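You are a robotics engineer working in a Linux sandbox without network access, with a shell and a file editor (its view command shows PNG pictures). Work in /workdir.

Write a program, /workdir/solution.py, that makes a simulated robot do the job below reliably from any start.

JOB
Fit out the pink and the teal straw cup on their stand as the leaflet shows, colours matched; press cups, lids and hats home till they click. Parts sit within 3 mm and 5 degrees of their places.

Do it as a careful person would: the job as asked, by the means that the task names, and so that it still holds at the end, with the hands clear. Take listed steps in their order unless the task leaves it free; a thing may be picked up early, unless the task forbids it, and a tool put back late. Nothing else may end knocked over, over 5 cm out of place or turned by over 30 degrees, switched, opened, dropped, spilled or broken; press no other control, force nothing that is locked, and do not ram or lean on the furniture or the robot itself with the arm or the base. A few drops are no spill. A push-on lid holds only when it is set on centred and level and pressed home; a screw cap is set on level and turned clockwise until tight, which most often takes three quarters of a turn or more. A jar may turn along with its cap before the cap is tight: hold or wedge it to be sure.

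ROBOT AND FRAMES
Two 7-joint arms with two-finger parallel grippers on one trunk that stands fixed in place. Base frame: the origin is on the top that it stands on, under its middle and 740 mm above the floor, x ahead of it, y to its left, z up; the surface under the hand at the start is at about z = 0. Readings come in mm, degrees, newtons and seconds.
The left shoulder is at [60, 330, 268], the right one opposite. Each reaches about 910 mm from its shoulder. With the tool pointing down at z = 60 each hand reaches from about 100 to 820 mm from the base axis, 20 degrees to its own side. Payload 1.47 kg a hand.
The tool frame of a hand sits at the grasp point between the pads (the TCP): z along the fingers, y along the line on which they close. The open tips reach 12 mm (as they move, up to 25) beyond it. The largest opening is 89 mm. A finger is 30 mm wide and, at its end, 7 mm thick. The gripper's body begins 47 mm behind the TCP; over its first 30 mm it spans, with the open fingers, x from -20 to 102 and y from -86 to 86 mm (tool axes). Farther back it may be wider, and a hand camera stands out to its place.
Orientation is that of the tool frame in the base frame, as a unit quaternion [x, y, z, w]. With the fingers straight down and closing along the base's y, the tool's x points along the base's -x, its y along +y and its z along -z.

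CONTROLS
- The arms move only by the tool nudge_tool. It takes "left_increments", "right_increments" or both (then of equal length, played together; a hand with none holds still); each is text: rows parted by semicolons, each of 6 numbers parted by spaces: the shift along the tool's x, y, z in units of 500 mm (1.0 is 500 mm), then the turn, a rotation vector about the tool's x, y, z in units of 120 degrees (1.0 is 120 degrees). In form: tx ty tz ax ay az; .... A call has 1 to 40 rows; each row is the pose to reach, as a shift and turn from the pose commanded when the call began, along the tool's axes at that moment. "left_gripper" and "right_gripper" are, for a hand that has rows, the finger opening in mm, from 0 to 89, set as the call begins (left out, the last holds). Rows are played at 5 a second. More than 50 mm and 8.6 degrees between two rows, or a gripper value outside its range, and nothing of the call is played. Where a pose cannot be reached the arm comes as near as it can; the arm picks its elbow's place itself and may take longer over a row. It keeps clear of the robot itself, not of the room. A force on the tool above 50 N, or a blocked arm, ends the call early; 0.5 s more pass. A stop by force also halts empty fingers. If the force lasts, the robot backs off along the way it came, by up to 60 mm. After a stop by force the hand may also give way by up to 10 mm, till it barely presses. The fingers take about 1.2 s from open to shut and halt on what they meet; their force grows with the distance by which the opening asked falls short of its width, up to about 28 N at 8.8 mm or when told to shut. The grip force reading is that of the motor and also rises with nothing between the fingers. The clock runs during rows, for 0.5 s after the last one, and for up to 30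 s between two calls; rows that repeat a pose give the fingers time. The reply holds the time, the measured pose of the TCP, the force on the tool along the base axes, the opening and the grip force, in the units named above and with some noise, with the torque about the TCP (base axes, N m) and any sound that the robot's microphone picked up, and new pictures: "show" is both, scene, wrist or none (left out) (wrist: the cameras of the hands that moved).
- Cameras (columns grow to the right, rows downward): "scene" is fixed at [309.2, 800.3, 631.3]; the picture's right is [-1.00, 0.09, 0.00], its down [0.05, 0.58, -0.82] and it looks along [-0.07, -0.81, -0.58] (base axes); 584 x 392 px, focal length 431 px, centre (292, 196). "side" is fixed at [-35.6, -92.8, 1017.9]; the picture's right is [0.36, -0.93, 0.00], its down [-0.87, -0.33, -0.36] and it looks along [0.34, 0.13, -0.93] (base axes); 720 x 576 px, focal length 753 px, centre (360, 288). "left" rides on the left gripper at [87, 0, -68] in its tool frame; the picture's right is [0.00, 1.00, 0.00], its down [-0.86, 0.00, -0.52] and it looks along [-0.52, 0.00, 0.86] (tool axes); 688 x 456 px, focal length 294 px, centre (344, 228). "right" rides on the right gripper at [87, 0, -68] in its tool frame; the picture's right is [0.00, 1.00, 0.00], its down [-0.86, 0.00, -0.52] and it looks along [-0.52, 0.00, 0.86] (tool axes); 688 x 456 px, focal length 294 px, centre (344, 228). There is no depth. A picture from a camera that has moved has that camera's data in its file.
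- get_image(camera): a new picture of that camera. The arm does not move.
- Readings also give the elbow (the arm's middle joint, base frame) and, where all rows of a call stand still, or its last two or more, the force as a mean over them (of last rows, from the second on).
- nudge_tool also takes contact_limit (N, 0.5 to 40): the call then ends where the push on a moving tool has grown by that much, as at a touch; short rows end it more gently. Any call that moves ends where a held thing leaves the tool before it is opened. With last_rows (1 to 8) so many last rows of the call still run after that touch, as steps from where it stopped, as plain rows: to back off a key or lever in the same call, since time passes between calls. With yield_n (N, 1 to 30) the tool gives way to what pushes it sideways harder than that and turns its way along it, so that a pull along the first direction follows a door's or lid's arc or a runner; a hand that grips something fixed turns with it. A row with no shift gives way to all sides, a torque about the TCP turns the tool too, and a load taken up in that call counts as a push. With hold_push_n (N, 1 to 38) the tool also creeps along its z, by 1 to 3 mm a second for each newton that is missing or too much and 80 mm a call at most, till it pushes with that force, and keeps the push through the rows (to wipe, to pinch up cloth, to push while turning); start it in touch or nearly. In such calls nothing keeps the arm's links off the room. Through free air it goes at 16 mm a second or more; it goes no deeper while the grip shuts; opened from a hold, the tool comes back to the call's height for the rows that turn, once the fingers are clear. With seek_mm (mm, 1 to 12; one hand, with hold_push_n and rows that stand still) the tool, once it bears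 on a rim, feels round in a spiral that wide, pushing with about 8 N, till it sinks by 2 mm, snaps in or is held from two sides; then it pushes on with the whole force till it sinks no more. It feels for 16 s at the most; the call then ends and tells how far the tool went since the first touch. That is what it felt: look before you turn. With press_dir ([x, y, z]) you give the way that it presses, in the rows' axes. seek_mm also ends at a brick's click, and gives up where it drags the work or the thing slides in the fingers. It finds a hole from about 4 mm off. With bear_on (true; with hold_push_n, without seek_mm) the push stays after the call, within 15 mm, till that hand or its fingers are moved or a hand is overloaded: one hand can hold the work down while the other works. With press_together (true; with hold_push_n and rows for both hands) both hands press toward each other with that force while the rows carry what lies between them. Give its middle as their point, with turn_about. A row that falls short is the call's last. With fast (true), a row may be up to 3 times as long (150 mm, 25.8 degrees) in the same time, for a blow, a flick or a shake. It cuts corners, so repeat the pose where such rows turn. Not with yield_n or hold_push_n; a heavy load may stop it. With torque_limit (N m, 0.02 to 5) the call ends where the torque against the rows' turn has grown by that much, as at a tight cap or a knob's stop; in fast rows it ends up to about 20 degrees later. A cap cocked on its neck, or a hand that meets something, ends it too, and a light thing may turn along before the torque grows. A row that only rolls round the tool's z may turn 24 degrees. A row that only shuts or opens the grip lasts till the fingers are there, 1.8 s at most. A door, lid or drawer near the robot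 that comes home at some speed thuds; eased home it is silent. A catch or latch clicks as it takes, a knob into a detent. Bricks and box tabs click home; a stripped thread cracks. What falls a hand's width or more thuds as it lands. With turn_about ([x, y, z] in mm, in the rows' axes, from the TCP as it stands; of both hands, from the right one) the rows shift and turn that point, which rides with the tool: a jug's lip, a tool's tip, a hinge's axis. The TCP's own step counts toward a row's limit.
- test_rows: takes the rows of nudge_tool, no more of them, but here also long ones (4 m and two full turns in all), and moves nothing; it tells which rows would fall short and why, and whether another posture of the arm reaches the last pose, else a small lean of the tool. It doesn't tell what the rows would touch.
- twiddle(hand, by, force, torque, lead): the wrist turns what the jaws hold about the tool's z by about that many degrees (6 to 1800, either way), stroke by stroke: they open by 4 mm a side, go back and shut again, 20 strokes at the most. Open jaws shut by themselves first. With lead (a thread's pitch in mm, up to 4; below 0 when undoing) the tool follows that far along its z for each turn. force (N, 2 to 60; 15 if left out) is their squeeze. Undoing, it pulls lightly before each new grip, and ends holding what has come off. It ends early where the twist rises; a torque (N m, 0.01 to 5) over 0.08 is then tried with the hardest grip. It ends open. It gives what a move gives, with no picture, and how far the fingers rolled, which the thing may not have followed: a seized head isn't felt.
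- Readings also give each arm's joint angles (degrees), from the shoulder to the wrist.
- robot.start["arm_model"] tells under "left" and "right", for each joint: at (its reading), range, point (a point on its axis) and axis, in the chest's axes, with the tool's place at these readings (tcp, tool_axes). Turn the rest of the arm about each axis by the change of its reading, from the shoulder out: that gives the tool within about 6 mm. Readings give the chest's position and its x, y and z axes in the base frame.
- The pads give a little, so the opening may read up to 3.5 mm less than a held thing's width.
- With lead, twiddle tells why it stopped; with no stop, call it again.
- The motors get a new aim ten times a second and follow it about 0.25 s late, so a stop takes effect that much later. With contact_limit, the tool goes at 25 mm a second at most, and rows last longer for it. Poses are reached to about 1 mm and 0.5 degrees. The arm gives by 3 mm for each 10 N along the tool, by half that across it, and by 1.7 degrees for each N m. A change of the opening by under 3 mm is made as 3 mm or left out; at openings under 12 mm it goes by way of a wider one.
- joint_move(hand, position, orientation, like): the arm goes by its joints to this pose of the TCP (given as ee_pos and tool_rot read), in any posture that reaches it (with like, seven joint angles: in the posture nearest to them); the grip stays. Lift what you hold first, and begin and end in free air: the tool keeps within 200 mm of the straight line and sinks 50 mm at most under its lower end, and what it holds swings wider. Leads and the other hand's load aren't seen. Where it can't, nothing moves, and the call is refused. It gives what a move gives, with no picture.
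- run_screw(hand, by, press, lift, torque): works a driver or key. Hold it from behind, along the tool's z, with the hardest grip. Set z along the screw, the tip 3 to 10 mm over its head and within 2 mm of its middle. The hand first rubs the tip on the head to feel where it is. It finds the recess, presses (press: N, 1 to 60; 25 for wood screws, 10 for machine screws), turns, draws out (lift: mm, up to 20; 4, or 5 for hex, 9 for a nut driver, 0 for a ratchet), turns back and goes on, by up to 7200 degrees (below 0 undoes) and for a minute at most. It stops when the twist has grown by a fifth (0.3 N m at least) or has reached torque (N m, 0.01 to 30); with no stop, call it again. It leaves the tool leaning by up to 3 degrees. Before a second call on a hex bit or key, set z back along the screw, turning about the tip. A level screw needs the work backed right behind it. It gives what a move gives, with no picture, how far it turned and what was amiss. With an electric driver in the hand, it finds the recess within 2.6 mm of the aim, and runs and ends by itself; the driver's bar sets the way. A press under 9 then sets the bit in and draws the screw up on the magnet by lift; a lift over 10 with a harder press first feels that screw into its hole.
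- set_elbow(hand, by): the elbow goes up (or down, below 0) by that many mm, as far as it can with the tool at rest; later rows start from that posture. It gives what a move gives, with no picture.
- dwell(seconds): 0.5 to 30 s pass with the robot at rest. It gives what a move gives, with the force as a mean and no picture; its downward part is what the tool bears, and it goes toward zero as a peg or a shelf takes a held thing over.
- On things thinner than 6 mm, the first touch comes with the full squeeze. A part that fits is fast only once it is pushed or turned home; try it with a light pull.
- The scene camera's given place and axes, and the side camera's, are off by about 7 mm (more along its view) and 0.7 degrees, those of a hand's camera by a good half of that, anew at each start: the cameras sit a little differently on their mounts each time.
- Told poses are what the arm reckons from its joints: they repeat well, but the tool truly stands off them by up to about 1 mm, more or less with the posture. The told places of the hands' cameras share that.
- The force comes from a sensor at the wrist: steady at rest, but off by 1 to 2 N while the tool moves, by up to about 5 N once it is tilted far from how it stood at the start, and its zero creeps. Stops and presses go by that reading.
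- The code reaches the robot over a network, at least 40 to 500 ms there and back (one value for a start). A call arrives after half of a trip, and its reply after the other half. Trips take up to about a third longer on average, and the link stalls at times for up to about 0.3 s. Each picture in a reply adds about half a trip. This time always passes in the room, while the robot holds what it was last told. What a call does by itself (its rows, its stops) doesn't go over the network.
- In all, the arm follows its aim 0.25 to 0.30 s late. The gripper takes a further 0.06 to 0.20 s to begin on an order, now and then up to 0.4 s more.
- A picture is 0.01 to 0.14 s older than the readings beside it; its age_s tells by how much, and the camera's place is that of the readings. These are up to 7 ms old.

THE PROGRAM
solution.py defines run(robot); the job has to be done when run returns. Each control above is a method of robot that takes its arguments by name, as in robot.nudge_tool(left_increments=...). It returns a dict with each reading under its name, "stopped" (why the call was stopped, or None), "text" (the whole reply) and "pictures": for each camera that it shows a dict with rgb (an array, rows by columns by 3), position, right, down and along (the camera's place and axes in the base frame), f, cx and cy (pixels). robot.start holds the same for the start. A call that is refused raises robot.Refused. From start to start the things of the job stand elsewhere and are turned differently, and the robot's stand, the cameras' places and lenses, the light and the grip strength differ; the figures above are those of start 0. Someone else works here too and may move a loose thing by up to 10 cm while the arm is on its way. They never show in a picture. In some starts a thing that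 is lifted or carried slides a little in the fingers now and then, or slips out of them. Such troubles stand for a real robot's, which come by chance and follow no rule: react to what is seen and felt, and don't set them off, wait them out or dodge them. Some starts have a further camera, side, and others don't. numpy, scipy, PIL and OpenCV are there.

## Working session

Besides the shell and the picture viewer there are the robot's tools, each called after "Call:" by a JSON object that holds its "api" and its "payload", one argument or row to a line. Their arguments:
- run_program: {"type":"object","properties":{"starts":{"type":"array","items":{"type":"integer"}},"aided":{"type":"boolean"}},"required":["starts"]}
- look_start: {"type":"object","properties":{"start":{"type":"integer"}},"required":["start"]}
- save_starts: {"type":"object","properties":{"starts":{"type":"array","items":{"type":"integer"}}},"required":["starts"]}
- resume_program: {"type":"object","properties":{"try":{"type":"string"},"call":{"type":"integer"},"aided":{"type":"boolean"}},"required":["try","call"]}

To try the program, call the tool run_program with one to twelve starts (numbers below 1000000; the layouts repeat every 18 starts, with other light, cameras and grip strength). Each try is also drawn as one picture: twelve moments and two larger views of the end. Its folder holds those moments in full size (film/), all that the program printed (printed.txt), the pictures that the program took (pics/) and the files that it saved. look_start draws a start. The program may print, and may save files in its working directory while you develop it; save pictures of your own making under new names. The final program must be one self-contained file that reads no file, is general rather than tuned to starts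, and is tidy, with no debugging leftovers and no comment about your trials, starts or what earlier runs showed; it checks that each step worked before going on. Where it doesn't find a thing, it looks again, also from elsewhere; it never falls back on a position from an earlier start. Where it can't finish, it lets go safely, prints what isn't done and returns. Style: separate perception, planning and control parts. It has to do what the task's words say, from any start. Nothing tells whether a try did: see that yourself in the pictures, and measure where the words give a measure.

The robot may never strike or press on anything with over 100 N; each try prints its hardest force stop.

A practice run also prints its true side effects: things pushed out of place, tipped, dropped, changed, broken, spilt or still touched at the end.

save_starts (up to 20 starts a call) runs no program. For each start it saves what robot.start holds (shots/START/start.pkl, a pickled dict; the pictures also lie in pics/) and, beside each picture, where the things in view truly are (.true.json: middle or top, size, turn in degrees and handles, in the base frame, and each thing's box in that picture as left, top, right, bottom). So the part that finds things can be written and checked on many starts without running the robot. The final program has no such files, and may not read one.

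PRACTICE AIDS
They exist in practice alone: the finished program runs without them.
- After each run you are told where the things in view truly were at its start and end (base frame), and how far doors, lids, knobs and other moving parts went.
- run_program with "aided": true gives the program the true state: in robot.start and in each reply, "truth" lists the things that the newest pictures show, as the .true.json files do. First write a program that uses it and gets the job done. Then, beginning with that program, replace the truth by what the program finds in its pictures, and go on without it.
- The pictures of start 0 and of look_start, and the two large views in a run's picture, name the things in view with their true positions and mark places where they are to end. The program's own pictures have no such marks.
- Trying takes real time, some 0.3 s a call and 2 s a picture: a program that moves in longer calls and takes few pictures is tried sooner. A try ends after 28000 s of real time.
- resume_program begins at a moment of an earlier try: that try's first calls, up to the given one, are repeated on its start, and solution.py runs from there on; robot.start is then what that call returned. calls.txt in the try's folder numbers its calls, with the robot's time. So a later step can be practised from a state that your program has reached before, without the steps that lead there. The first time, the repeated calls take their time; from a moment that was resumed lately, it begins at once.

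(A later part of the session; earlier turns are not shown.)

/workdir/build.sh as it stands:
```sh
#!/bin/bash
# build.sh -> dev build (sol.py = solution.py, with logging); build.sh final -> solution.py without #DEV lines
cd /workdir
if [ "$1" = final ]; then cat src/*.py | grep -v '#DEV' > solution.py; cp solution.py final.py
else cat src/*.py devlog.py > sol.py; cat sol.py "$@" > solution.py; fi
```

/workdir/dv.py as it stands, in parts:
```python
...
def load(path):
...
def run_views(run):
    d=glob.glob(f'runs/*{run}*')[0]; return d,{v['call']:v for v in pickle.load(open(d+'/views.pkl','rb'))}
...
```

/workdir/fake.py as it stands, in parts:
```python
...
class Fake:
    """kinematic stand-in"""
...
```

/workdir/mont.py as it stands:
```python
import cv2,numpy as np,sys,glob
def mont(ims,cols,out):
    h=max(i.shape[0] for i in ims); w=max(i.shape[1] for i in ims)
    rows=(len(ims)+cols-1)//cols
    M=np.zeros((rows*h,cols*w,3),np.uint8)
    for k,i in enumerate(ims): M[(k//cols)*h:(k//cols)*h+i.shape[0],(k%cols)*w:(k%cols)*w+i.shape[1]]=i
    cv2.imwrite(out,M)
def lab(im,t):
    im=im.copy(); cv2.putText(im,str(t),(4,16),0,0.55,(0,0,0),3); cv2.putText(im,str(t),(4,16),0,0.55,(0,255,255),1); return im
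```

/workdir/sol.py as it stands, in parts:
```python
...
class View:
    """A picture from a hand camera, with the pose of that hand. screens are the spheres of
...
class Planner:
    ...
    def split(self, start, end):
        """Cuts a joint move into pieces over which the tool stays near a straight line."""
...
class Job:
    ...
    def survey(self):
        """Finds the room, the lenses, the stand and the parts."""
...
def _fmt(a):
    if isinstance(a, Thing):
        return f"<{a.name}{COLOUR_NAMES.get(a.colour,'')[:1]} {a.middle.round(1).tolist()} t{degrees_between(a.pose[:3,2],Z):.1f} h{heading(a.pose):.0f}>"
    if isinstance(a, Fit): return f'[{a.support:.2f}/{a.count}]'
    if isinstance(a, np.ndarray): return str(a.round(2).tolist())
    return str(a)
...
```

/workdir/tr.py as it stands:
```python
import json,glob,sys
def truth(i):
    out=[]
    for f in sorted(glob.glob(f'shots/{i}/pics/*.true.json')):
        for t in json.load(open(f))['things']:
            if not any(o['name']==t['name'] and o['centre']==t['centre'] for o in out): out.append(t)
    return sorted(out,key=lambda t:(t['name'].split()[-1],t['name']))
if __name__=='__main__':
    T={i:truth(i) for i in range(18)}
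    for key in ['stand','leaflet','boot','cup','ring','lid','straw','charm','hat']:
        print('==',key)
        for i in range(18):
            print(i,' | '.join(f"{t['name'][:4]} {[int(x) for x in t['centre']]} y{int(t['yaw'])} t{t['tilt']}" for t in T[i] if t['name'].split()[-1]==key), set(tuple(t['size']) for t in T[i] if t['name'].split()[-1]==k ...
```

```bash
cd /workdir; cat devlog.py; cat dv.py | head -80; cat fake.py | head -60; ls -la runs/018_start126 runs/018_start126/pics; cat runs/018_start126/calls.txt | tr '\n' ';'
```

```text
# ---- dev only
import pickle, time, re
_LOG = {'f': None, 'calls': 0, 'truth': None, 't0': time.process_time(), 'views': []}
def _fmt(a):
    if isinstance(a, Thing):
        return f"<{a.name}{COLOUR_NAMES.get(a.colour,'')[:1]} {a.middle.round(1).tolist()} t{degrees_between(a.pose[:3,2],Z):.1f} h{heading(a.pose):.0f}>"
    if isinstance(a, Fit): return f'[{a.support:.2f}/{a.count}]'
    if isinstance(a, np.ndarray): return str(a.round(2).tolist())
    return str(a)
def note(*a):
    if _LOG['f'] is None: _LOG['f'] = open('dev.txt', 'w')
    print(f"#{_LOG['calls']}", *map(_fmt, a), file=_LOG['f'], flush=True)
def _tw(a, b): return twist_between(a, b) * [1, 1, 1, 57.3, 57.3, 57.3]
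def _true(thing):
    key = {'handles': 'ring'}.get(thing.name, thing.name)
    c = [t for t in _LOG['truth'] or [] if t['name'].split()[-1] == key]
    if not c: return ''
    t = min(c, key=lambda t: np.linalg.norm(t['centre'] - thing.middle))
    return f"true {t['centre']} t{t['tilt']} y{t['yaw']}"
def note_view(worker, view):
    _LOG['views'].append(dict(call=_LOG['calls'], side=worker.arm.side, tool=view.tool, error=view.lens.error, gains=view.lens.gains, screens=view.screens,
        things=[(t.name, t.colour, t.pose, t.grip) for t in worker.world.things], truth=_LOG['truth']))
    pickle.dump(_LOG['views'], open('views.pkl', 'wb'))
def note_grasp(part, g, direct):
    t = part.pose @ g.hold
    note('=== GRASP', part, '' if direct else 'REGRASP', f'cost {g.cost:.1f} w{g.pinch.width} open{g.opening:.0f} lean {degrees_between(t[:3,2],-Z):.0f}/{degrees_between(g.hold[:3,2],-Z):.0f}', 'grip', inverse(g.hold)[:3, 3].round(1), f"cpu {time.process_time()-_LOG['t0']:.0f}")
def note_lineup(part, before, stack, fits):
    m = stack[KINDS[part.name].mate]; note('lineup', part, _true(part), *fits, m, _true(m))
def note_result(part, place, fits):
    note('result', part, _true(part), 'off', (inverse(place) @ part.pose)[:3, 3], *fits)
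class Recorder:
    def __init__(s, robot): s.robot = robot; s.start = robot.start; s.Refused = robot.Refused; s.f = open('replies.txt', 'w')
    def __getattr__(s, name):
        def call(**k):
            try: r = getattr(s.robot, name)(**k)
            except s.Refused as e:
                _LOG['calls'] += 1; note('REFUSED', name, k.get('hand'), np.round(k.get('position', 0)), np.round(k.get('like', 0)), 'from', s.__dict__.get('last', {}).get(f"{k.get('hand')}_joint angles"), str(e)[:30]); raise
            _LOG['calls'] += 1
            if 'left_joint angles' in r: s.last = r
            if r.get('truth') is not None: _LOG['truth'] = r['truth']
            args = {a: (f'{b.count(";")+1} rows to {[round(float(x)*m,1) for x,m in zip(b.split(";")[-1].split(),(500,)*3+(120,)*3)]}' if 'increments' in a else b) for a, b in k.items() if a not in ('orientation', 'like', 'position')}
            side = k.get('hand') or next((a.split('_')[0] for a in k if 'increments' in a), None) or s.__dict__.get('side'); s.side = side
            extra = [l for l in r['text'].split('\n') if not re.match(r'(time|left|right|chest|truth|head pan)', l)]
            print(f"#{_LOG['calls']}", name, args, *([r['time']] + [r[f'{side}_{n}'] for n in ('ee_pos', 'contact_force', 'ft_torque', 'gripper_width', 'grasp_force') + (('joint angles',) if name == 'joint_move' else ())] if side and 'time' in r else []), 'STOP ' + r['stopped'] if r['stopped'] else '', extra if name != 'get_image' else '', file=s.f, flush=True)
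            return r
        return call

def guarded(f):
    import traceback
    try: f()
    except Exception as e:
        note(traceback.format_exc()); print('EXC', repr(e)[:150])
    note('END cpu', round(time.process_time()))
    return True
"""dev helpers"""
import pickle,cv2,numpy as np,time
import sol as M
from sol import *
from mont import *
KN={'boot':'BOOT','cup':'CUP','ring':'HANDLES','lid':'LID','straw':'STRAW','charm':'CHARM','hat':'HAT','stand':'STAND'}
def load(path):
    st,log=pickle.load(open(path,'rb')); L={'left':Lens(),'right':Lens()}; V=[];T=[]
    for l in log:
        p=l[2]; C=pose_of(Rotation.from_matrix(np.array([p['right'],p['down'],p['along']]).T).as_matrix(),p['position'])
        tool=l[4] if len(l)>4 else C@inverse(CAMERA_MOUNT)
        v=View(p,L[l[0]],tool,carried(tool,finger_spheres(l[1]))); v.raw=p['rgb']; v.side=l[0]; V.append(v)
        for t in l[3] or []:
            if not any(o['name']==t['name'] and np.linalg.norm(np.subtract(o['centre'],t['centre']))<30 for o in T): T.append(t)
    return st,V,T,L
def from_truth(t):
    k=t['name'].split()[-1]
    if k not in KN: return None
    sh=getattr(M,KN[k]); col=PINK if 'pink' in t['name'] else TEAL if 'teal' in t['name'] else None
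    P=shift(*t['centre'])@turn(Z,t['yaw'])@turn(Y,t['tilt'])@shift(*-sh.middle)
    return Thing({'ring':'handles'}.get(k,k),sh,P,col)
def overlay(view,things,scene=None,box=None,zoom=4,edges=True,reach=2):
    im=cv2.cvtColor(view.raw if hasattr(view,'raw') else np.clip(view.rgb,0,255).astype(np.uint8),cv2.COLOR_RGB2BGR)
    if box is None: box=(0,0,im.shape[1],im.shape[0])
    x0,y0,x1,y1=[int(round(b)) for b in box]
    A=np.array([[zoom,0,-x0*zoom+(zoom-1)/2],[0,zoom,-y0*zoom+(zoom-1)/2]],float)
    out=cv2.warpAffine(im,A,(int((x1-x0)*zoom),int((y1-y0)*zoom)),flags=cv2.INTER_CUBIC)
    for t in things:
        c=contour_of(t,view,scene or things)
        if not len(c.points): continue
        px=view.project(apply(t.pose,c.points))[0]; f,cl=find_edges(c,reach)
        for p,q,w in zip(px,f,cl):
            P=A@np.r_[p,1]; Q=A@np.r_[q,1]
            if edges and w>0.2: cv2.line(out,tuple((P*16).astype(int)),tuple((Q*16).astype(int)),(0,0,255),1,cv2.LINE_AA,4)
            cv2.circle(out,tuple((P*16).astype(int)),int(16*(0.9 if zoom>=2 else 0.5)),(0,255,255) if w>0.2 else (255,80,0),-1,cv2.LINE_AA,4)
    return out
def crop(view,t,scene,size=340,pad=1.15,**k):
    px=view.project(apply(t.pose,t.shape.edges.point))[0]; c=(px.min(0)+px.max(0))/2; r=max(int(np.ptp(px,axis=0).max()/2*pad),12)
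    c=np.round(c); return overlay(view,[t],scene,(c[0]-r,c[1]-r,c[0]+r,c[1]+r),size/(2*r),**k)
def tw(a,b): return (twist_between(a,b)*[1,1,1,57.3,57.3,57.3]).round(2)
np.set_printoptions(suppress=True,linewidth=160)

def start_views(st,L):
    T={h:pose_of(Rotation.from_quat(st[h+"_tool_rot"]).as_matrix(),st[h+"_ee_pos"]) for h in L}
    return [View(st["pictures"][h],L[h],T[h],carried(T[h],finger_spheres(88.8))) for h in ("left","right")]
    return [View(st['pictures'][h],L[h],pose_of(Rotation.from_quat(st[h+'_tool_rot']).as_matrix(),st[h+'_ee_pos']),88.8) for h in ('left','right')]

import glob
def run_views(run):
    d=glob.glob(f'runs/*{run}*')[0]; return d,{v['call']:v for v in pickle.load(open(d+'/views.pkl','rb'))}
def get_view(run,call,lenses=None):
    d,R=run_views(run); r=R[call]
    f=[x for x in sorted(glob.glob(f'{d}/pics/*.png'),key=lambda x:int(x.split('/')[-1].split('_')[0])) if '/000_' not in x][list(R).index(call)-len(R)]
    rgb=cv2.cvtColor(cv2.imread(f),cv2.COLOR_BGR2RGB)
    lens=Lens(r['error'] if lenses is None else lenses[r['side']],r['gains'])
    v=View({'rgb':rgb,'f':294.1,'cx':344.,'cy':228.},lens,r['tool'],r['screens']); v.raw=rgb; v.side=r['side']; v.truth=r['truth']
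    things=[Thing(n,BOARDS[c] if n=='board' else LEAFLET if n=='leaflet' else KINDS[n].shape,p,c,g) for n,c,p,g in r['things']]
    return v,things
def pick(things,name,colour=None,near=None):
    c=[t for t in things if t.name==name and (colour is None or t.colour==colour)]
    return c[0] if near is None else min(c,key=lambda t:np.linalg.norm(t.middle-near))
def sheet(ims,cols=3):
    h=max(i.shape[0] for i in ims); w=max(i.shape[1] for i in ims)
    ims=[cv2.copyMakeBorder(i,0,h-i.shape[0],0,w-i.shape[1],cv2.BORDER_CONSTANT) for i in ims]
    ims+= [0*ims[0]]*(-len(ims)%cols)
    return np.vstack([np.hstack(ims[k:k+cols]) for k in range(0,len(ims),cols)])
import pickle,numpy as np,sys,time
from scipy.spatial.transform import Rotation as Rot
class Fake:
    """kinematic stand-in"""
    class Refused(Exception): pass
    def __init__(s,i,M):
        s.M=M; s.start=pickle.load(open(f'shots/{i}/start.pkl','rb')); s.ch={h:M.Chain(s.start['arm_model'][h],s.start['chest position'],h) for h in('left','right')}
        s.q={h:s.ch[h].rest.copy() for h in s.ch}; s.w={h:88.7 for h in s.ch}; s.n=0
    def reply(s):
        s.n+=1; o={'text':'','stopped':None,'time':s.n}
        for h in s.ch:
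            T=s.ch[h].tool(s.q[h])[0]; o[h+'_ee_pos']=T[:3,3]; o[h+'_tool_rot']=Rot.from_matrix(T[:3,:3]).as_quat(); o[h+'_joint angles']=np.degrees(s.q[h]); o[h+'_contact_force']=[0,0,0]; o[h+'_gripper_width']=s.w[h]
        return o
    def joint_move(s,hand,position,orientation,like): s.q[hand]=np.radians(like); return s.reply()
    def dwell(s,seconds): return s.reply()
    def get_image(s,camera): return {'pictures':s.start['pictures']}
    def nudge_tool(s,**k):
        for h in s.ch:
            if h+'_increments' in k:
                T=s.ch[h].tool(s.q[h])[0]
                for row in k[h+'_increments'].split(';'):
                    r=np.array(row.split(),float); G=T@s.M.pose_of(Rot.from_rotvec(r[3:]*120,degrees=True).as_matrix(),r[:3]*500)
                    s.q[h]=s.ch[h].solve(s.q[h][None],G[None],10)[0][0]
                s.w[h]=k.get(h+'_gripper',s.w[h])
        return s.reply()
if __name__=='__main__':
    import solution as M
    for i in sys.argv[1:]:
        t=time.time(); M.run(Fake(int(i),M)); print('==',i,time.time()-t)
runs/018_start126:
total 1332
drwxr-xr-x  4 agent agent    4096 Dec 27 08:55 .
drwxr-xr-x 47 agent agent    4096 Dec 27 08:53 ..
-rw-r--r--  1 agent agent     438 Jan  1  1970 calls.txt
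drwxr-xr-x  2 agent agent    4096 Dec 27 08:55 film
-rw-r--r--  1 agent agent 1139177 Jan  1  1970 film.png
drwxr-xr-x  2 agent agent    4096 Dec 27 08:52 pics
-rw-r--r--  1 agent agent       0 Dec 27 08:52 printed.txt
-rw-r--r--  1 agent agent    2344 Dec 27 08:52 replies.txt
-rw-r--r--  1 agent agent  126081 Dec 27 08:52 solution.py
-rw-r--r--  1 agent agent   65764 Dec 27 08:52 views.pkl

runs/018_start126/pics:
total 5444
drwxr-xr-x 2 agent agent   4096 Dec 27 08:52 .
drwxr-xr-x 4 agent agent   4096 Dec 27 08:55 ..
-rw-r--r-- 1 agent agent    193 Jan  1  1970 000_left.json
-rw-r--r-- 1 agent agent 487529 Jan  1  1970 000_left.png
-rw-r--r-- 1 agent agent    194 Jan  1  1970 000_right.json
-rw-r--r-- 1 agent agent 416366 Jan  1  1970 000_right.png
-rw-r--r-- 1 agent agent    195 Jan  1  1970 000_scene.json
-rw-r--r-- 1 agent agent 343468 Jan  1  1970 000_scene.png
-rw-r--r-- 1 agent agent    196 Jan  1  1970 000_side.json
-rw-r--r-- 1 agent agent 582939 Jan  1  1970 000_side.png
-rw-r--r-- 1 agent agent    197 Jan  1  1970 003_left.json
-rw-r--r-- 1 agent agent 487043 Jan  1  1970 003_left.png
-rw-r--r-- 1 agent agent    191 Jan  1  1970 007_right.json
-rw-r--r-- 1 agent agent 430258 Jan  1  1970 007_right.png
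-rw-r--r-- 1 agent agent    199 Jan  1  1970 010_right.json
-rw-r--r-- 1 agent agent 441763 Jan  1  1970 010_right.png
-rw-r--r-- 1 agent agent    196 Jan  1  1970 014_right.json
-rw-r--r-- 1 agent agent 419970 Jan  1  1970 014_right.png
-rw-r--r-- 1 agent agent    197 Jan  1  1970 018_right.json
-rw-r--r-- 1 agent agent 393964 Jan  1  1970 018_right.png
-rw-r--r-- 1 agent agent    195 Jan  1  1970 021_left.json
-rw-r--r-- 1 agent agent 477644 Jan  1  1970 021_left.png
-rw-r--r-- 1 agent agent    192 Jan  1  1970 025_left.json
-rw-r--r-- 1 agent agent 495313 Jan  1  1970 025_left.png
-rw-r--r-- 1 agent agent    193 Jan  1  1970 028_left.json
-rw-r--r-- 1 agent agent 517147 Jan  1  1970 028_left.png
1 2.6 s joint_move;2 3.6 s dwell;3 3.7 s get_image;4 5.2 s joint_move;5 6.2 s dwell;6 6.3 s get_image;7 8.0 s joint_move;8 9.1 s dwell;9 9.1 s get_image;10 10.7 s joint_move;11 11.7 s dwell;12 11.8 s get_image;13 18.8 s joint_move;14 19.8 s dwell;15 19.9 s get_image;16 21.1 s joint_move;17 22.2 s dwell;18 22.2 s get_image;19 24.2 s joint_move;20 25.3 s dwell;21 25.3 s get_image;22 27.0 s joint_move;23 28.1 s dwell;24 28.1 s get_image;
```

```bash
cd /workdir; cat src/30_world.py; sed -n 1,330p src/40_perception.py
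```

```text
@dataclass(eq=False)
class Thing:
    """A rigid thing in the room. While it is held, grip is its pose in the tool frame."""
    name: str
    shape: Shape
    pose: np.ndarray
    colour: int = None
    grip: np.ndarray = None

    def distance(self, points):
        return self.shape.distance(apply(inverse(self.pose), points))

    @property
    def middle(self):
        return apply(self.pose, [self.shape.middle])[0]


FAR = 50.0


@dataclass
class World:
    """The things on the table, and the free room round them. Hands travel above
    safe_height, which clears whatever may stand there unseen."""
    things: list = field(default_factory=list)
    safe_height: float = 190.0
    right_wall: float = -485.0
    front_wall: float = 690.0
    shelf: tuple = (455.0, 650.0)

    def named(self, name):
        return [thing for thing in self.things if thing.name == name]

    def gaps(self, centres, radii=0.0, skip=()):
        """From spheres to the nearest thing or wall, up to FAR."""
        flat = centres.reshape(-1, 3)
        x, y, z = flat.T
        distances = np.minimum.reduce([
            z, y - self.right_wall, self.front_wall - x,
            np.maximum(self.shelf[0] - x, self.shelf[1] - z),
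            np.broadcast_to(FAR + radii, centres.shape[:-1]).ravel()])
        for thing in self.things:
            if thing in skip or thing.grip is not None:
                continue
            corners = apply(thing.pose, thing.shape.corners)
            outside = np.maximum(corners.min(0) - flat, flat - corners.max(0))
            near = np.flatnonzero((outside < np.maximum(distances, 0)[:, None]).all(1))
            if len(near):
                distances[near] = np.minimum(distances[near], thing.distance(flat[near]))
        return distances.reshape(centres.shape[:-1]) - radii


# =====================================================================================
# Perception: pictures, and the fitting of models to their edges
# =====================================================================================

TINT = np.array([0.58, -1.0, 0.42], np.float32)   # Above 0 on pink, below on teal, 0 on wood.
TINT_SIGNS = {PINK: 1.0, TEAL: -1.0}
LENS_SPREADS = np.r_[3.0, 3.0, 6.0, np.full(3, np.radians(0.35))]
VIEW_SPREADS = np.r_[np.full(3, 0.4), np.full(3, np.radians(0.08))]


@dataclass(eq=False)
class Lens:
    """What is known of a hand camera: its true pose in its told frame, and its colour cast."""
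    error: np.ndarray = field(default_factory=lambda: np.eye(4))
    gains: np.ndarray = None


def grey_gains(rgb):
    """Gains that make the picture's pale surfaces neutral."""
    pixels = rgb[::4, ::4].reshape(-1, 3).astype(np.float32)
    pixels = pixels[(pixels.min(1) > 70) & (pixels.max(1) < 245)]
    shares = pixels / pixels.mean(1, keepdims=True)
    cast = np.ones(3, np.float32)
    for tolerance in (0.2, 0.12, 0.08):
        pale = np.abs(shares - cast).max(1) < tolerance
        cast = np.median(shares[pale], axis=0) if pale.any() else cast
    return 1 / cast


class View:
    """A picture from a hand camera, with the pose of that hand. screens are the spheres of
    the robot that may be in the way."""

    def __init__(self, picture, lens, tool, screens):
        self.told = tool @ CAMERA_MOUNT
        self.focal, self.centre = picture['f'], np.array([picture['cx'], picture['cy']]) - 0.5
        self.lens, self.tool, self.screens = lens, tool, screens
        if lens.gains is None:
            lens.gains = grey_gains(picture['rgb'])
        self.rgb = cv2.GaussianBlur(picture['rgb'] * lens.gains, (0, 0), 0.55)
        self.size = np.array(self.rgb.shape[1::-1])

    @property
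    def camera(self):
        return self.told @ self.lens.error

    def project(self, points):
        """Pixels and depths."""
        camera = self.camera
        local = (points - camera[:3, 3]) @ camera[:3, :3]
        depth = np.maximum(local[..., 2], 1e-3)
        return self.centre + self.focal * local[..., :2] / depth[..., None], depth

    def rays(self, pixels):
        local = np.concatenate([(pixels - self.centre) / self.focal,
                                np.ones_like(pixels[..., :1])], -1)
        return unit(local @ self.camera[:3, :3].T)

    def inside(self, pixels, margin=0.0):
        return ((pixels >= margin) & (pixels <= self.size - 1 - margin)).all(-1)

    def hidden(self, points, things):
        """Which points the robot or the things hide."""
        to_eye = self.camera[:3, 3] - points
        lengths = np.linalg.norm(to_eye, axis=1)
        to_eye = to_eye / lengths[:, None]
        offsets = self.screens[:, :3] - points[:, None]
        along = np.einsum('nki,ni->nk', offsets, to_eye)
        nearest = np.clip(along, 0, lengths[:, None])
        aside = np.einsum('nki,nki->nk', offsets, offsets) - nearest * (2 * along - nearest)
        hidden = (aside < (self.screens[:, 3] + 2.0) ** 2).any(1)
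        for thing in things:
            back = inverse(thing.pose)
            starts, ways = apply(back, points), to_eye @ back[:3, :3].T
            ways[np.abs(ways) < 1e-9] = 1e-9
            walls = (np.array([thing.shape.low, thing.shape.high])[:, None] - starts) / ways
            enter = np.maximum(walls.min(0).max(1), 0.8)
            leave = np.minimum(walls.max(0).min(1), lengths)
            rays = np.flatnonzero((enter < leave) & ~hidden)
            travel = enter[rays]
            while len(rays):
                gap = thing.shape.distance(starts[rays] + ways[rays] * travel[:, None])
                hidden[rays[gap < -0.25]] = True
                travel = travel + np.maximum(gap, 0) + 1.2
                going = (gap >= -0.25) & (travel < leave[rays])
                rays, travel = rays[going], travel[going]
        return hidden


@dataclass
class Contour:
    """The edge points of a thing that a view shows, and what lies on their two sides."""
    view: View
    thing: Thing
    points: np.ndarray      # In the thing's frame.
    across: np.ndarray      # In the picture, toward the inner side.
    inner: np.ndarray
    outer: np.ndarray       # -1 where the background shows.
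    shade: np.ndarray       # 1 where the inner side is the brighter, -1 where the darker.


def contour_of(thing, view, things, spacing=3.0):
    edges, pose = thing.shape.edges, thing.pose
    eye = apply(inverse(pose), [view.camera[:3, 3]])[0]
    facing = np.einsum('nki,ni->nk', edges.normals, unit(eye - edges.point))
    rises = edges.normals @ pose[2, :3]
    first = np.where((facing > 0).all(1), rises.argmax(1), facing.argmax(1))
    rows = np.arange(len(first))
    inner, outer = edges.materials[rows, first], edges.materials[rows, 1 - first]
    convex = np.sum(edges.normals[:, 0] * edges.inward[:, 1], axis=1) < 1e-6
    silhouette = (facing.max(1) > 0) & (facing.min(1) <= 0) & convex
    crease = (facing.min(1) > 0.1) & ((inner != outer) | (np.ptp(rises, axis=1) > 0.55))
    pixels, depth = view.project(apply(pose, edges.point))
    chosen = np.flatnonzero((silhouette | crease) & view.inside(pixels, 5) & (depth > 20))
    ahead = view.project(apply(pose, edges.point[chosen] + 0.1 * edges.tangent[chosen]))[0]
    ahead -= pixels[chosen]
    across = unit(ahead[:, ::-1] * [1, -1])
    toward = np.where(silhouette[chosen, None], -edges.normals[chosen].sum(1),
                      edges.inward[chosen, first[chosen]])
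    beside = view.project(apply(pose, edges.point[chosen] + 0.1 * unit(toward)))[0] - pixels[chosen]
    across *= np.sign(np.sum(across * beside, axis=1))[:, None]
    drawn_out = np.linalg.norm(ahead, axis=1) * depth[chosen] / view.focal > 0.025
    chosen, across = chosen[drawn_out], across[drawn_out]
    cells = np.c_[np.floor(pixels[chosen] / spacing), np.round(across)]
    sparse = np.unique(cells, axis=0, return_index=True)[1]
    chosen, across = chosen[sparse], across[sparse]
    seen = ~view.hidden(apply(pose, edges.point[chosen]), things)
    chosen, across = chosen[seen], across[seen]
    inner, outer = (np.where(side == PAINT, thing.colour or WHITE, side) for side in (inner, outer))
    shade = np.where(crease | (rises[rows, first] > 0.5), 1.0, -1.0)
    return Contour(view, thing, edges.point[chosen], across, inner[chosen],
                   np.where(silhouette & (outer != HOLLOW), -1, outer)[chosen], shade[chosen])


def tint_sign(materials, colour):
    signs = np.select([materials == PINK, materials == TEAL], [1.0, -1.0], 0.0)
    return np.where(materials == GLITTER, TINT_SIGNS.get(colour, 0.0), signs)[:, None]


def edge_strengths(contour, colours):
    """How well each place on the search lines looks like the edge that the model has there."""
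    slopes = colours[:, 4:] - colours[:, :-4]
    slopes = (slopes[:, 1:-1] + colours[:, 4:-2] - colours[:, 2:-4]) / 1.6
    outside, inside = colours[:, :-6], colours[:, 6:]
    scale = colours.mean((1, 2))[:, None] + 25
    tint_slope, light_slope = slopes @ TINT / scale, slopes.mean(-1) / scale
    any_slope = np.linalg.norm(slopes, axis=-1) / scale / np.sqrt(3)
    inner_sign = tint_sign(contour.inner, contour.thing.colour)
    outer_sign = tint_sign(contour.outer, contour.thing.colour)
    tinted_inside, tinted_outside = (np.clip(inner_sign * (side @ TINT) / (side.mean(-1) + 15) / 0.3,
                                             0, 1) for side in (inside, outside))
    colour_edge = np.sign(inner_sign - outer_sign) * tint_slope
    shading = contour.shade[:, None] * light_slope * tinted_inside * tinted_outside ** 2
    inner, outer = contour.inner[:, None], contour.outer[:, None]
    whiteness = (inside.min(-1) / (inside.max(-1) + 1)) ** 2
    return np.select(
        [(inner_sign != 0) & (inner == outer), (inner == GLITTER) & (outer < 0),
         (inner_sign != 0) & (outer < 0), inner_sign != outer_sign,
         (inner == WHITE) & (contour.shade[:, None] > 0), inner == WHITE, inner == BLACK,
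         outer == HOLLOW, inner == HOLLOW],
        [1.2 * shading, np.maximum(colour_edge, 0) + 0.4 * any_slope,
         np.maximum(colour_edge * tinted_inside, 1.2 * shading), colour_edge,
         np.where(light_slope > 0, any_slope, 0) * whiteness, 0.6 * any_slope * whiteness,
         -light_slope * (outer < 0) * (inside.max(-1) < 75), light_slope, 0 * light_slope],
        0.7 * any_slope)


def find_edges(contour, reach):
    """Where the picture has each edge, within reach pixels of the model's, and how clearly."""
    view = contour.view
    pixels = view.project(apply(contour.thing.pose, contour.points))[0]
    steps = np.arange(-np.ceil(2 * reach) - 4, np.ceil(2 * reach) + 5) / 2
    lines = pixels[:, None] + steps[:, None] * contour.across[:, None]
    along = contour.across[:, None, ::-1] * [1, -1]
    colours = np.mean([cv2.remap(view.rgb, (lines + side * along).astype(np.float32), None,
                                 cv2.INTER_LINEAR, borderMode=cv2.BORDER_REPLICATE)
                       for side in (-1.2, 0, 1.2)], axis=0)
    strengths = edge_strengths(contour, colours)
    before, here, after = strengths[:, :-2], strengths[:, 1:-1], strengths[:, 2:]
    steps = steps[4:-4]
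    peaks = np.where((here >= before) & (here > after), np.clip(here, 0, None), 0)
    rows = np.arange(len(pixels))
    best = (np.sqrt(peaks) * np.exp(-0.7 * (steps / reach) ** 2)).argmax(1)
    before, here, after = before[rows, best], here[rows, best], after[rows, best]
    offsets = steps[best] + 0.25 * (before - after) / np.minimum(before - 2 * here + after, -1e-6)
    clearness = np.clip((peaks[rows, best] - 0.025) / 0.12, 0, 1)
    return pixels + np.where(clearness > 0, offsets, 0)[:, None] * contour.across, clearness


@dataclass
class Belief:
    """Where a thing is expected, and how firmly: the inverse covariance of its twist."""
    thing: Thing
    pose: np.ndarray
    firmness: np.ndarray
    views: list = None      # The only views to look for it in, if not in all.
    riders: tuple = ()      # Things that are fixed to it.


def belief(thing, across=10.0, up=10.0, tilt=10.0, yaw=10.0, axes=np.eye(3), pivot=(0, 0, 0),
           spin=0.0):
    """A belief in a thing's present pose, with spreads in mm and degrees along the given axes.
    It turns about the pivot, a point of its own, and by spin about its own z besides."""
    spreads = np.r_[np.broadcast_to(across, 2), up, np.radians(np.r_[np.broadcast_to(tilt, 2), yaw])]
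    modes = np.c_[np.kron(np.eye(2), axes) * spreads, np.r_[0, 0, 0, thing.pose[:3, 2] * np.radians(spin)]]
    modes[:3] += np.cross(thing.pose[:3, :3] @ pivot, modes[3:].T).T
    return Belief(thing, thing.pose, np.linalg.inv(modes @ modes.T))


@dataclass
class Fit:
    """The share of a thing's expected edges that were found, their count and its covariance."""
    support: float
    count: int
    covariance: np.ndarray

    @property
    def merit(self):
        return self.support * self.count ** 0.3

    def refutes(self, least):
        """Whether many edges should have shown, and no more than this share did."""
        return self.count >= ENOUGH_EDGES and self.support <= least


ENOUGH_EDGES = 40
EDGE_NOISE = 0.7    # In pixels.


def edge_rates(contour, found, origin):
    """The distances from the model's edges to those found, and their rates of change
    with a twist of the thing about the origin and with a twist of the lens."""
    view, points = contour.view, apply(contour.thing.pose, contour.points)
    pixels, depth = view.project(points)
    slant = np.sum(contour.across * (pixels - view.centre), axis=1)
    local = np.c_[view.focal * contour.across, -slant] / depth[:, None]
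    pull = local @ view.camera[:3, :3].T
    return (np.sum((found - pixels) * contour.across, axis=1),
            np.c_[pull, np.cross(points - origin, pull)],
            -np.c_[local, np.cross(apply(inverse(view.camera), points), local)])


def fit(beliefs, views, others=(), reaches=(6, 4, 2.5, 1.5, 1.5), lenses=(), keep_shifts=False):
    """Moves the things, and the given lenses, till the models' edges lie on the pictures'.
    Each view may shift a little, since the arms know their poses only so well."""
    things = [each.thing for each in beliefs]
    carriers = {thing: each.thing for each in beliefs for thing in (each.thing, *each.riders)}
    mounts = {thing: inverse(carrier.pose) @ thing.pose for thing, carrier in carriers.items()}
    scene = list(dict.fromkeys([*carriers, *others]))
    copies = {view: copy(view) for each in beliefs for view in each.views or views}
    items = [*things, *lenses, *copies.values()]
    slots = {item: np.arange(6 * k, 6 * k + 6) for k, item in enumerate(items)}
    for reach in reaches:
        contours = [contour_of(thing, copies[view], scene) for each in beliefs
                    for thing in (each.thing, *each.riders) for view in each.views or views]
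        matches = [(each, *find_edges(each, reach)) for each in contours if len(each.points)]
        for width in (0.8 * reach, 0.5 * reach, 0.4 * reach):
            priors = [(each.thing, each.firmness, twist_between(each.thing.pose, each.pose))
                      for each in beliefs]
            priors += [(lens, np.diag(LENS_SPREADS ** -2), twist_between(lens.error, np.eye(4)))
                       for lens in lenses]
            priors += [(shifted, np.diag(VIEW_SPREADS ** -2),
                        twist_between(np.eye(4), inverse(shifted.told) @ view.told))
                       for view, shifted in copies.items()]
            matrix, vector, tallies = normal_equations(priors, matches, width, slots, carriers)
            step = np.linalg.solve(matrix, vector)
            poses = {thing: twisted(thing.pose, step[slots[thing]]) for thing in things}
            for thing, carrier in carriers.items():
                thing.pose = twisted(poses[carrier] @ mounts[thing], np.zeros(6))
            for lens in lenses:
                lens.error = lens.error @ twisted(np.eye(4), step[slots[lens]])
            for shifted in copies.values():
                shifted.told = shifted.told @ twisted(np.eye(4), step[slots[shifted]])
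    if keep_shifts:
        for view, shifted in copies.items():
            view.told = shifted.told
    covariance = np.linalg.inv(matrix)
    return [Fit(tallies[thing][0] / max(tallies[thing][1], 1), int(tallies[thing][1]),
                covariance[np.ix_(slots[thing], slots[thing])]) for thing in things]


def fit_widely(expected, motions, views, others):
    """Fits a thing from where it is expected and from where each motion would bring it.
    It is left at the best result, the first if that is about as good."""
    things = (expected.thing, *expected.riders)
    starts, results = [thing.pose for thing in things], []
    for motion in (np.eye(4), *motions):
        for thing, start in zip(things, starts):
            thing.pose = motion @ start
        found = fit([replace(expected, pose=motion @ expected.pose)], views, others,
                    (6, 4, 2.5, 1.5))[0]
        results.append((found.merit * (1 if results else 1.04), found,
                        [thing.pose for thing in things]))
    _, found, poses = max(results, key=lambda result: result[0])
    for thing, pose in zip(things, poses):
        thing.pose = pose
    return found


def ring_of(radius, count=6):
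    """Level shifts to all sides."""
    angles = np.arange(count) * 2 * np.pi / count
    return pose_of(position=radius * np.c_[np.cos(angles), np.sin(angles), 0 * angles])


def normal_equations(priors, matches, width, slots, carriers):
    """One robust least-squares step, and for each thing its edges found and expected."""
    matrix, vector = np.zeros((6 * len(slots),) * 2), np.zeros(6 * len(slots))
    for item, firmness, pull in priors:
        matrix[np.ix_(slots[item], slots[item])] += firmness
        vector[slots[item]] += firmness @ pull
    tallies = {thing: np.zeros(2) for thing in carriers.values()}
    for contour, found, clearness in matches:
        thing = carriers[contour.thing]
        misses, rates, view_rates = edge_rates(contour, found, thing.pose[:3, 3])
        index = np.concatenate([slots[item] for item in (thing, contour.view, contour.view.lens)
                                if item in slots])
        rates = np.hstack([rates, view_rates, view_rates])[:, :len(index)]
        weights = clearness / (1 + (misses / width) ** 2) ** 2 / EDGE_NOISE ** 2
        matrix[np.ix_(index, index)] += rates.T @ (rates * weights[:, None])
        vector[index] += rates.T @ (misses * weights)
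        tallies[thing] += clearness @ np.exp(-(misses / 1.1) ** 2), len(misses)
    return matrix, vector, tallies
```

```bash
cd /workdir; cat tplan.py; ls shots | tr '\n' ' '; ls *.py | tr '\n' ' '; cat ed.py; free -m; dmesg 2>/dev/null | tail -5
```

```text
"""offline grasp planning over the truth of all layouts"""
from dv import *
from tr import truth
from fake import Fake
import sys
def world_of(i):
    T=truth(i); things=[]
    for t in T:
        x=from_truth(t)
        if x is not None:
            if t['tilt']>1: x.pose=shift(*t['centre'])@turn(Z,t['yaw'])@turn(X,t['tilt'])@shift(*-x.shape.middle)
            things.append(x)
    for c,side in ((PINK,1),(TEAL,-1)):
        st=[t for t in things if t.name=='straw' and t.colour==c][0]; ch=min([t for t in things if t.name=='charm'],key=lambda t:np.linalg.norm(t.middle-st.middle))
        d=st.middle-ch.middle; yaw=np.degrees(np.arctan2(d[1],d[0])-np.arctan2(-90*side,180))
        things.append(Thing('board',BOARDS[c],shift(*st.middle[:2],0)@turn(Z,yaw)@shift(-90,90*side),c))
    l=([t for t in T if 'leaflet' in t['name']]+[{'centre':[560,0,133],'yaw':-90}])[0]
    things.append(Thing('leaflet',LEAFLET,shift(*l['centre'])@turn(Z,wrapped(l['yaw'],90))@turn(Y,-62)@shift(-150)))
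    return things
def job_of(i):
    job=Job(Fake(i,M)); W=job.world; W.things=world_of(i); W.safe_height=125
    job.stand=[t for t in W.things if t.name=='stand'][0]; job.stacks={c:{'stand':job.stand} for c in COLOURS}
    W.right_wall=min(-485,min(t.pose[1,3] for t in W.things if t.name=='board')-300)
    for t in W.things:
        if t.name in KINDS: steady(t)
    return job
if __name__=='__main__':
  only=[a for a in sys.argv[1:] if not a.isdigit()]
  for i in [int(a) for a in sys.argv[1:] if a.isdigit()]:
    job=job_of(i); out=[]
    for kind in PARTS:
        for c in COLOURS:
            ps=[p for p in job.loose() if p.name==kind.name and p.colour in (c,None)]
            if not ps: continue
            part=job.part_for(kind,c); t0=time.time()
            if not only or kind.name in only:
              try:
                w,g,direct=job.plan_take(part,kind,c,[])
                out.append(f"{kind.name}{COLOUR_NAMES[c][0]}:{w.arm.side[0]}{'' if direct else ' REGRASP'} c{g.cost:.1f} p{degrees_between(g.hold[:3,2],-Z):.0f} {time.time()-t0:.0f}s")
              except NoWay as e: out.append(f'{kind.name}{COLOUR_NAMES[c][0]}: NOWAY {part.middle.round()} t{degrees_between(part.pose[:3,2],Z):.0f} {time.time()-t0:.0f}s')
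            part.pose=place_of(kind,c,job.stacks[c]); job.stacks[c][kind.name]=part
    print(i,' | '.join(out),flush=True)
0 1 10 11 12 13 14 15 16 17 2 3 4 5 6 7 8 9 ba.py base.py bl.py bl2.py dev_close.py dev_collect.py devlog.py dims.py dv.py e1.py e2.py ed.py fake.py geo0.py mont.py moves.py ov.py pr.py rect.py sol.py sol_old.py solution.py t.py t2.py t_kin.py tdet.py tplan.py tr.py x1.py x2.py xp.py def sub(f,a,b,n=1):
    f='/workdir/src/'+[x for x in __import__('os').listdir('/workdir/src') if x.startswith(f)][0]
    s=open(f).read(); assert a in s,(f,a); open(f,'w').write(s.replace(a,b) if n==0 else s.replace(a,b,n))
def between(f,a,b,new):
    f='/workdir/src/'+[x for x in __import__('os').listdir('/workdir/src') if x.startswith(f)][0]
    s=open(f).read(); i=s.index(a); j=s.index(b,i+1) if b else len(s); open(f,'w').write(s[:i]+new+s[j:])
               total        used        free      shared  buff/cache   available
Mem:            3984         366        3460          13         390        3618
Swap:              0           0           0
```

```bash
cd /workdir; cat > tsurvey.py <<'EOF'
"""replay a run's survey offline"""
from dv import *
from fake import Fake
import sys,resource,json
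run=sys.argv[1]; lay=int(run.split('start')[-1])%18
d,R=run_views(run)
job=Job(Fake(lay,M))
for s in ('left','right'):
    j=json.load(open(f'{d}/pics/000_{s}.json'))
    job.robot.start['pictures'][s]['rgb']=cv2.cvtColor(cv2.imread(f'{d}/pics/000_{s}.png'),cv2.COLOR_BGR2RGB)
files=[x for x in sorted(glob.glob(f'{d}/pics/*.png'),key=lambda x:int(x.split('/')[-1].split('_')[0])) if '/000_' not in x]
files=files[len(files)-len(R):]
it=iter(zip(R.values(),files))
def tour(near=None):
    out=[]
    for r,f in islice(it,8):
        j=json.load(open(f[:-4]+'.json'))
        out.append(View({'rgb':cv2.cvtColor(cv2.imread(f),cv2.COLOR_BGR2RGB),'f':294.1,'cx':344.,'cy':228.},job.workers[r['side']].arm.lens,r['tool'],r['screens']))
    return out
job.tour=tour
t=time.time(); job.survey(); print(time.time()-t, resource.getrusage(0).ru_maxrss/1024,'MB')
for t in job.world.things: print(M._fmt(t),end=' ')
EOF
./build.sh; timeout 500 python tsurvey.py 018_start126
```

```text
38.42610454559326 457.5625 MB
<leaflet [502.9, 26.0, 132.2] t62.0 h0> <stand [230.6, 63.7, 12.4] t0.0 h9> <boardp [267.8, -221.2, 31.7] t0.0 h5> <boardt [278.4, 329.8, 31.5] t0.0 h-0> <bootp [150.7, -158.3, 21.2] t0.0 h1> <lidp [260.0, -191.9, 17.6] t0.0 h-2> <boott [277.2, 193.0, 18.5] t12.6 h-9> <handlesp [366.9, -218.7, 35.7] t0.0 h74> <lidt [273.3, 299.8, 17.6] t0.0 h-14> <handlest [363.5, 279.7, 40.6] t0.0 h90> <cupp [279.2, -295.8, 66.2] t0.0 h1> <cupt [284.0, 403.4, 64.9] t0.0 h5> <charm [177.9, -229.3, 21.3] t0.0 h35> <charm [188.1, 330.0, 21.2] t0.0 h30> <hatp [199.4, -284.8, 15.3] t112.1 h101> <hatt [225.3, 376.5, 15.2] t107.2 h-169> <strawp [365.3, -303.1, 90.1] t0.2 h4> <strawt [368.4, 420.1, 92.1] t0.1 h11> 
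```

```bash
cd /workdir; for s in 127 128 131 133 134 136 137 139 141 143; do d=runs/018_start$s; echo "$s: $(grep -m1 GRASP $d/dev.txt | grep -o 'cpu.*') $(tail -1 $d/dev.txt) $(tail -1 $d/calls.txt) $(stat -c %y $d/dev.txt | cut -c12-19)"; done
```

```text
127: cpu 74 #664 END cpu 285 651 1317.0 s joint_move 09:21:46
128: cpu 66 #549 END cpu 557 536 1027.8 s joint_move 09:27:45
131: cpu 69 #622 END cpu 367 616 1345.9 s joint_move 09:26:40
133: cpu 69 #665 END cpu 614 651 1325.2 s joint_move 09:29:46
134: cpu 69 #649 END cpu 358 641 1281.5 s joint_move 09:26:02
136: cpu 63 #628 END cpu 382 625 1192.8 s joint_move 09:25:43
137: cpu 73 #681 END cpu 370 665 1329.9 s joint_move 09:26:55
139: cpu 68 #679 END cpu 379 670 1246.1 s joint_move 09:25:02
141: cpu 60 #583 END cpu 406 575 1132.4 s joint_move 09:25:16
143: cpu 63 #610 END cpu 302 606 1255.6 s joint_move 09:22:38
```

```bash
cd /workdir; d=runs/018_start131; cat $d/printed.txt; grep -n 'GRASP' $d/dev.txt | cut -c1-170; awk '/GRASP <cupp/{f=1} /GRASP <cupt/{f=0} f' $d/dev.txt | grep -v still | cut -c1-220
```

```text
No click was heard from the pink cup.
3:#26 === GRASP <bootp [228.5, -106.5, 21.0] t0.0 h0>  cost 3.8 w59.6 open78 lean 15/15 grip [15.0, 0.0, 33.8] cpu 69
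18:#61 === GRASP <boott [217.5, 454.1, 20.2] t0.0 h0>  cost 3.9 w59.6 open78 lean 30/30 grip [19.2, 0.0, 32.8] cpu 96
31:#99 === GRASP <cupp [306.8, -250.6, 34.7] t89.8 h-174>  cost 7.7 w53.6 open72 lean 21/75 grip [-55.0, -0.0, 28.3] cpu 125
40:#108 === GRASP <cupp [308.6, -257.1, 34.2] t90.0 h-173>  cost 7.6 w53.6 open72 lean 21/75 grip [-54.9, 0.0, 29.2] cpu 153
57:#157 === GRASP <cupt [305.1, 397.7, 35.4] t88.9 h-91>  cost 5.3 w53.6 open72 lean 44/45 grip [37.1, -0.0, 51.1] cpu 186
74:#209 === GRASP <handlesp [409.3, -161.9, 41.1] t0.1 h85>  cost 5.6 w57.9 open76 lean 0/0 grip [0.0, -0.0, 68.8] cpu 198
87:#244 === GRASP <handlest [415.7, 331.2, 40.2] t0.0 h91>  cost 5.5 w57.9 open76 lean 0/0 grip [0.0, -0.0, 68.8] cpu 211
100:#283 === GRASP <lidp [336.6, -161.8, 17.9] t0.1 h-0>  cost 3.0 w56.8 open75 lean 0/0 grip [0.0, 0.0, 27.9] cpu 233
114:#323 === GRASP <lidt [242.5, 267.7, 17.0] t0.0 h0>  cost 4.6 w56.8 open75 lean 30/30 grip [14.0, -0.0, 27.8] cpu 250
125:#361 === GRASP <strawp [402.0, -303.9, 90.2] t0.0 h0>  cost 2.3 w8 open26 lean 0/0 grip [0.0, -0.0, 157.9] cpu 256
137:#398 === GRASP <strawt [418.9, 472.1, 92.0] t0.0 h-0>  cost 2.8 w8 open26 lean 0/0 grip [0.0, -0.0, 157.9] cpu 263
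149:#439 === GRASP <charm [230.4, -193.8, 20.9] t0.0 h35>  cost 9.8 w37.9 open56 lean 8/8 grip [-0.5, -0.0, 25.0] cpu 287
161:#479 === GRASP <charm [239.1, 379.5, 21.2] t0.1 h31>  cost 10.4 w37.9 open56 lean 8/8 grip [0.5, -0.0, 25.0] cpu 316
177:#529 === GRASP <hatp [206.2, -239.9, 14.5] t106.8 h174>  cost 7.6 w19 open37 lean 32/75 grip [8.0, -0.0, 21.8] cpu 341
188:#573 === GRASP <hatt [417.3, 430.0, 11.8] t106.7 h-125>  cost 8.2 w19 open37 lean 32/75 grip [8.0, -0.0, 23.8] cpu 354
193:#580 === GRASP <hatt [410.4, 427.3, 12.8] t106.5 h-123>  cost 6.8 w19 open37 lean 32/75 grip [8.0, -0.0, 22.8] cpu 359
#99 === GRASP <cupp [306.8, -250.6, 34.7] t89.8 h-174>  cost 7.7 w53.6 open72 lean 21/75 grip [-55.0, -0.0, 28.3] cpu 125
#108 TROUBLE Mishap('the cup has moved')
#108 === GRASP <cupp [308.6, -257.1, 34.2] t90.0 h-173>  cost 7.6 w53.6 open72 lean 21/75 grip [-54.9, 0.0, 29.2] cpu 153
#127 held [-1.25, -0.42, 0.38, 0.18, 0.13, -0.11] [0.47/324] true [380.0, 170.0, 208.0] t0 y-166.0
#135 held [-0.03, -0.66, 0.29, -0.19, -0.04, -0.02] [0.57/437] true [380.0, 170.0, 117.0] t0 y-166.0
#135 lineup <cupp [379.4, 169.2, 118.2] t0.2 h28> true [380.0, 170.0, 117.0] t0 y-166.0 [0.54/442] [0.57/411] [0.51/219] <bootp [379.8, 169.9, 29.1] t0.1 h-91> true [380.0, 171.0, 29.0] t0 y-67.0
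#138 felt 1.1
#141 pushed 0.9 False
#147 result <cupp [379.5, 169.2, 79.5] t0.4 h28> true [381.0, 170.0, 79.0] t0 y-166.0 off [-0.86, -0.64, 1.29, -0.28, 0.28, 0.0] [0.61/380]
#151 TROUBLE NoWay('the right arm finds no clear route')
#152 TROUBLE NoWay('the right arm finds no clear route')
#153 TROUBLE NoWay('the right arm finds no clear route')
```

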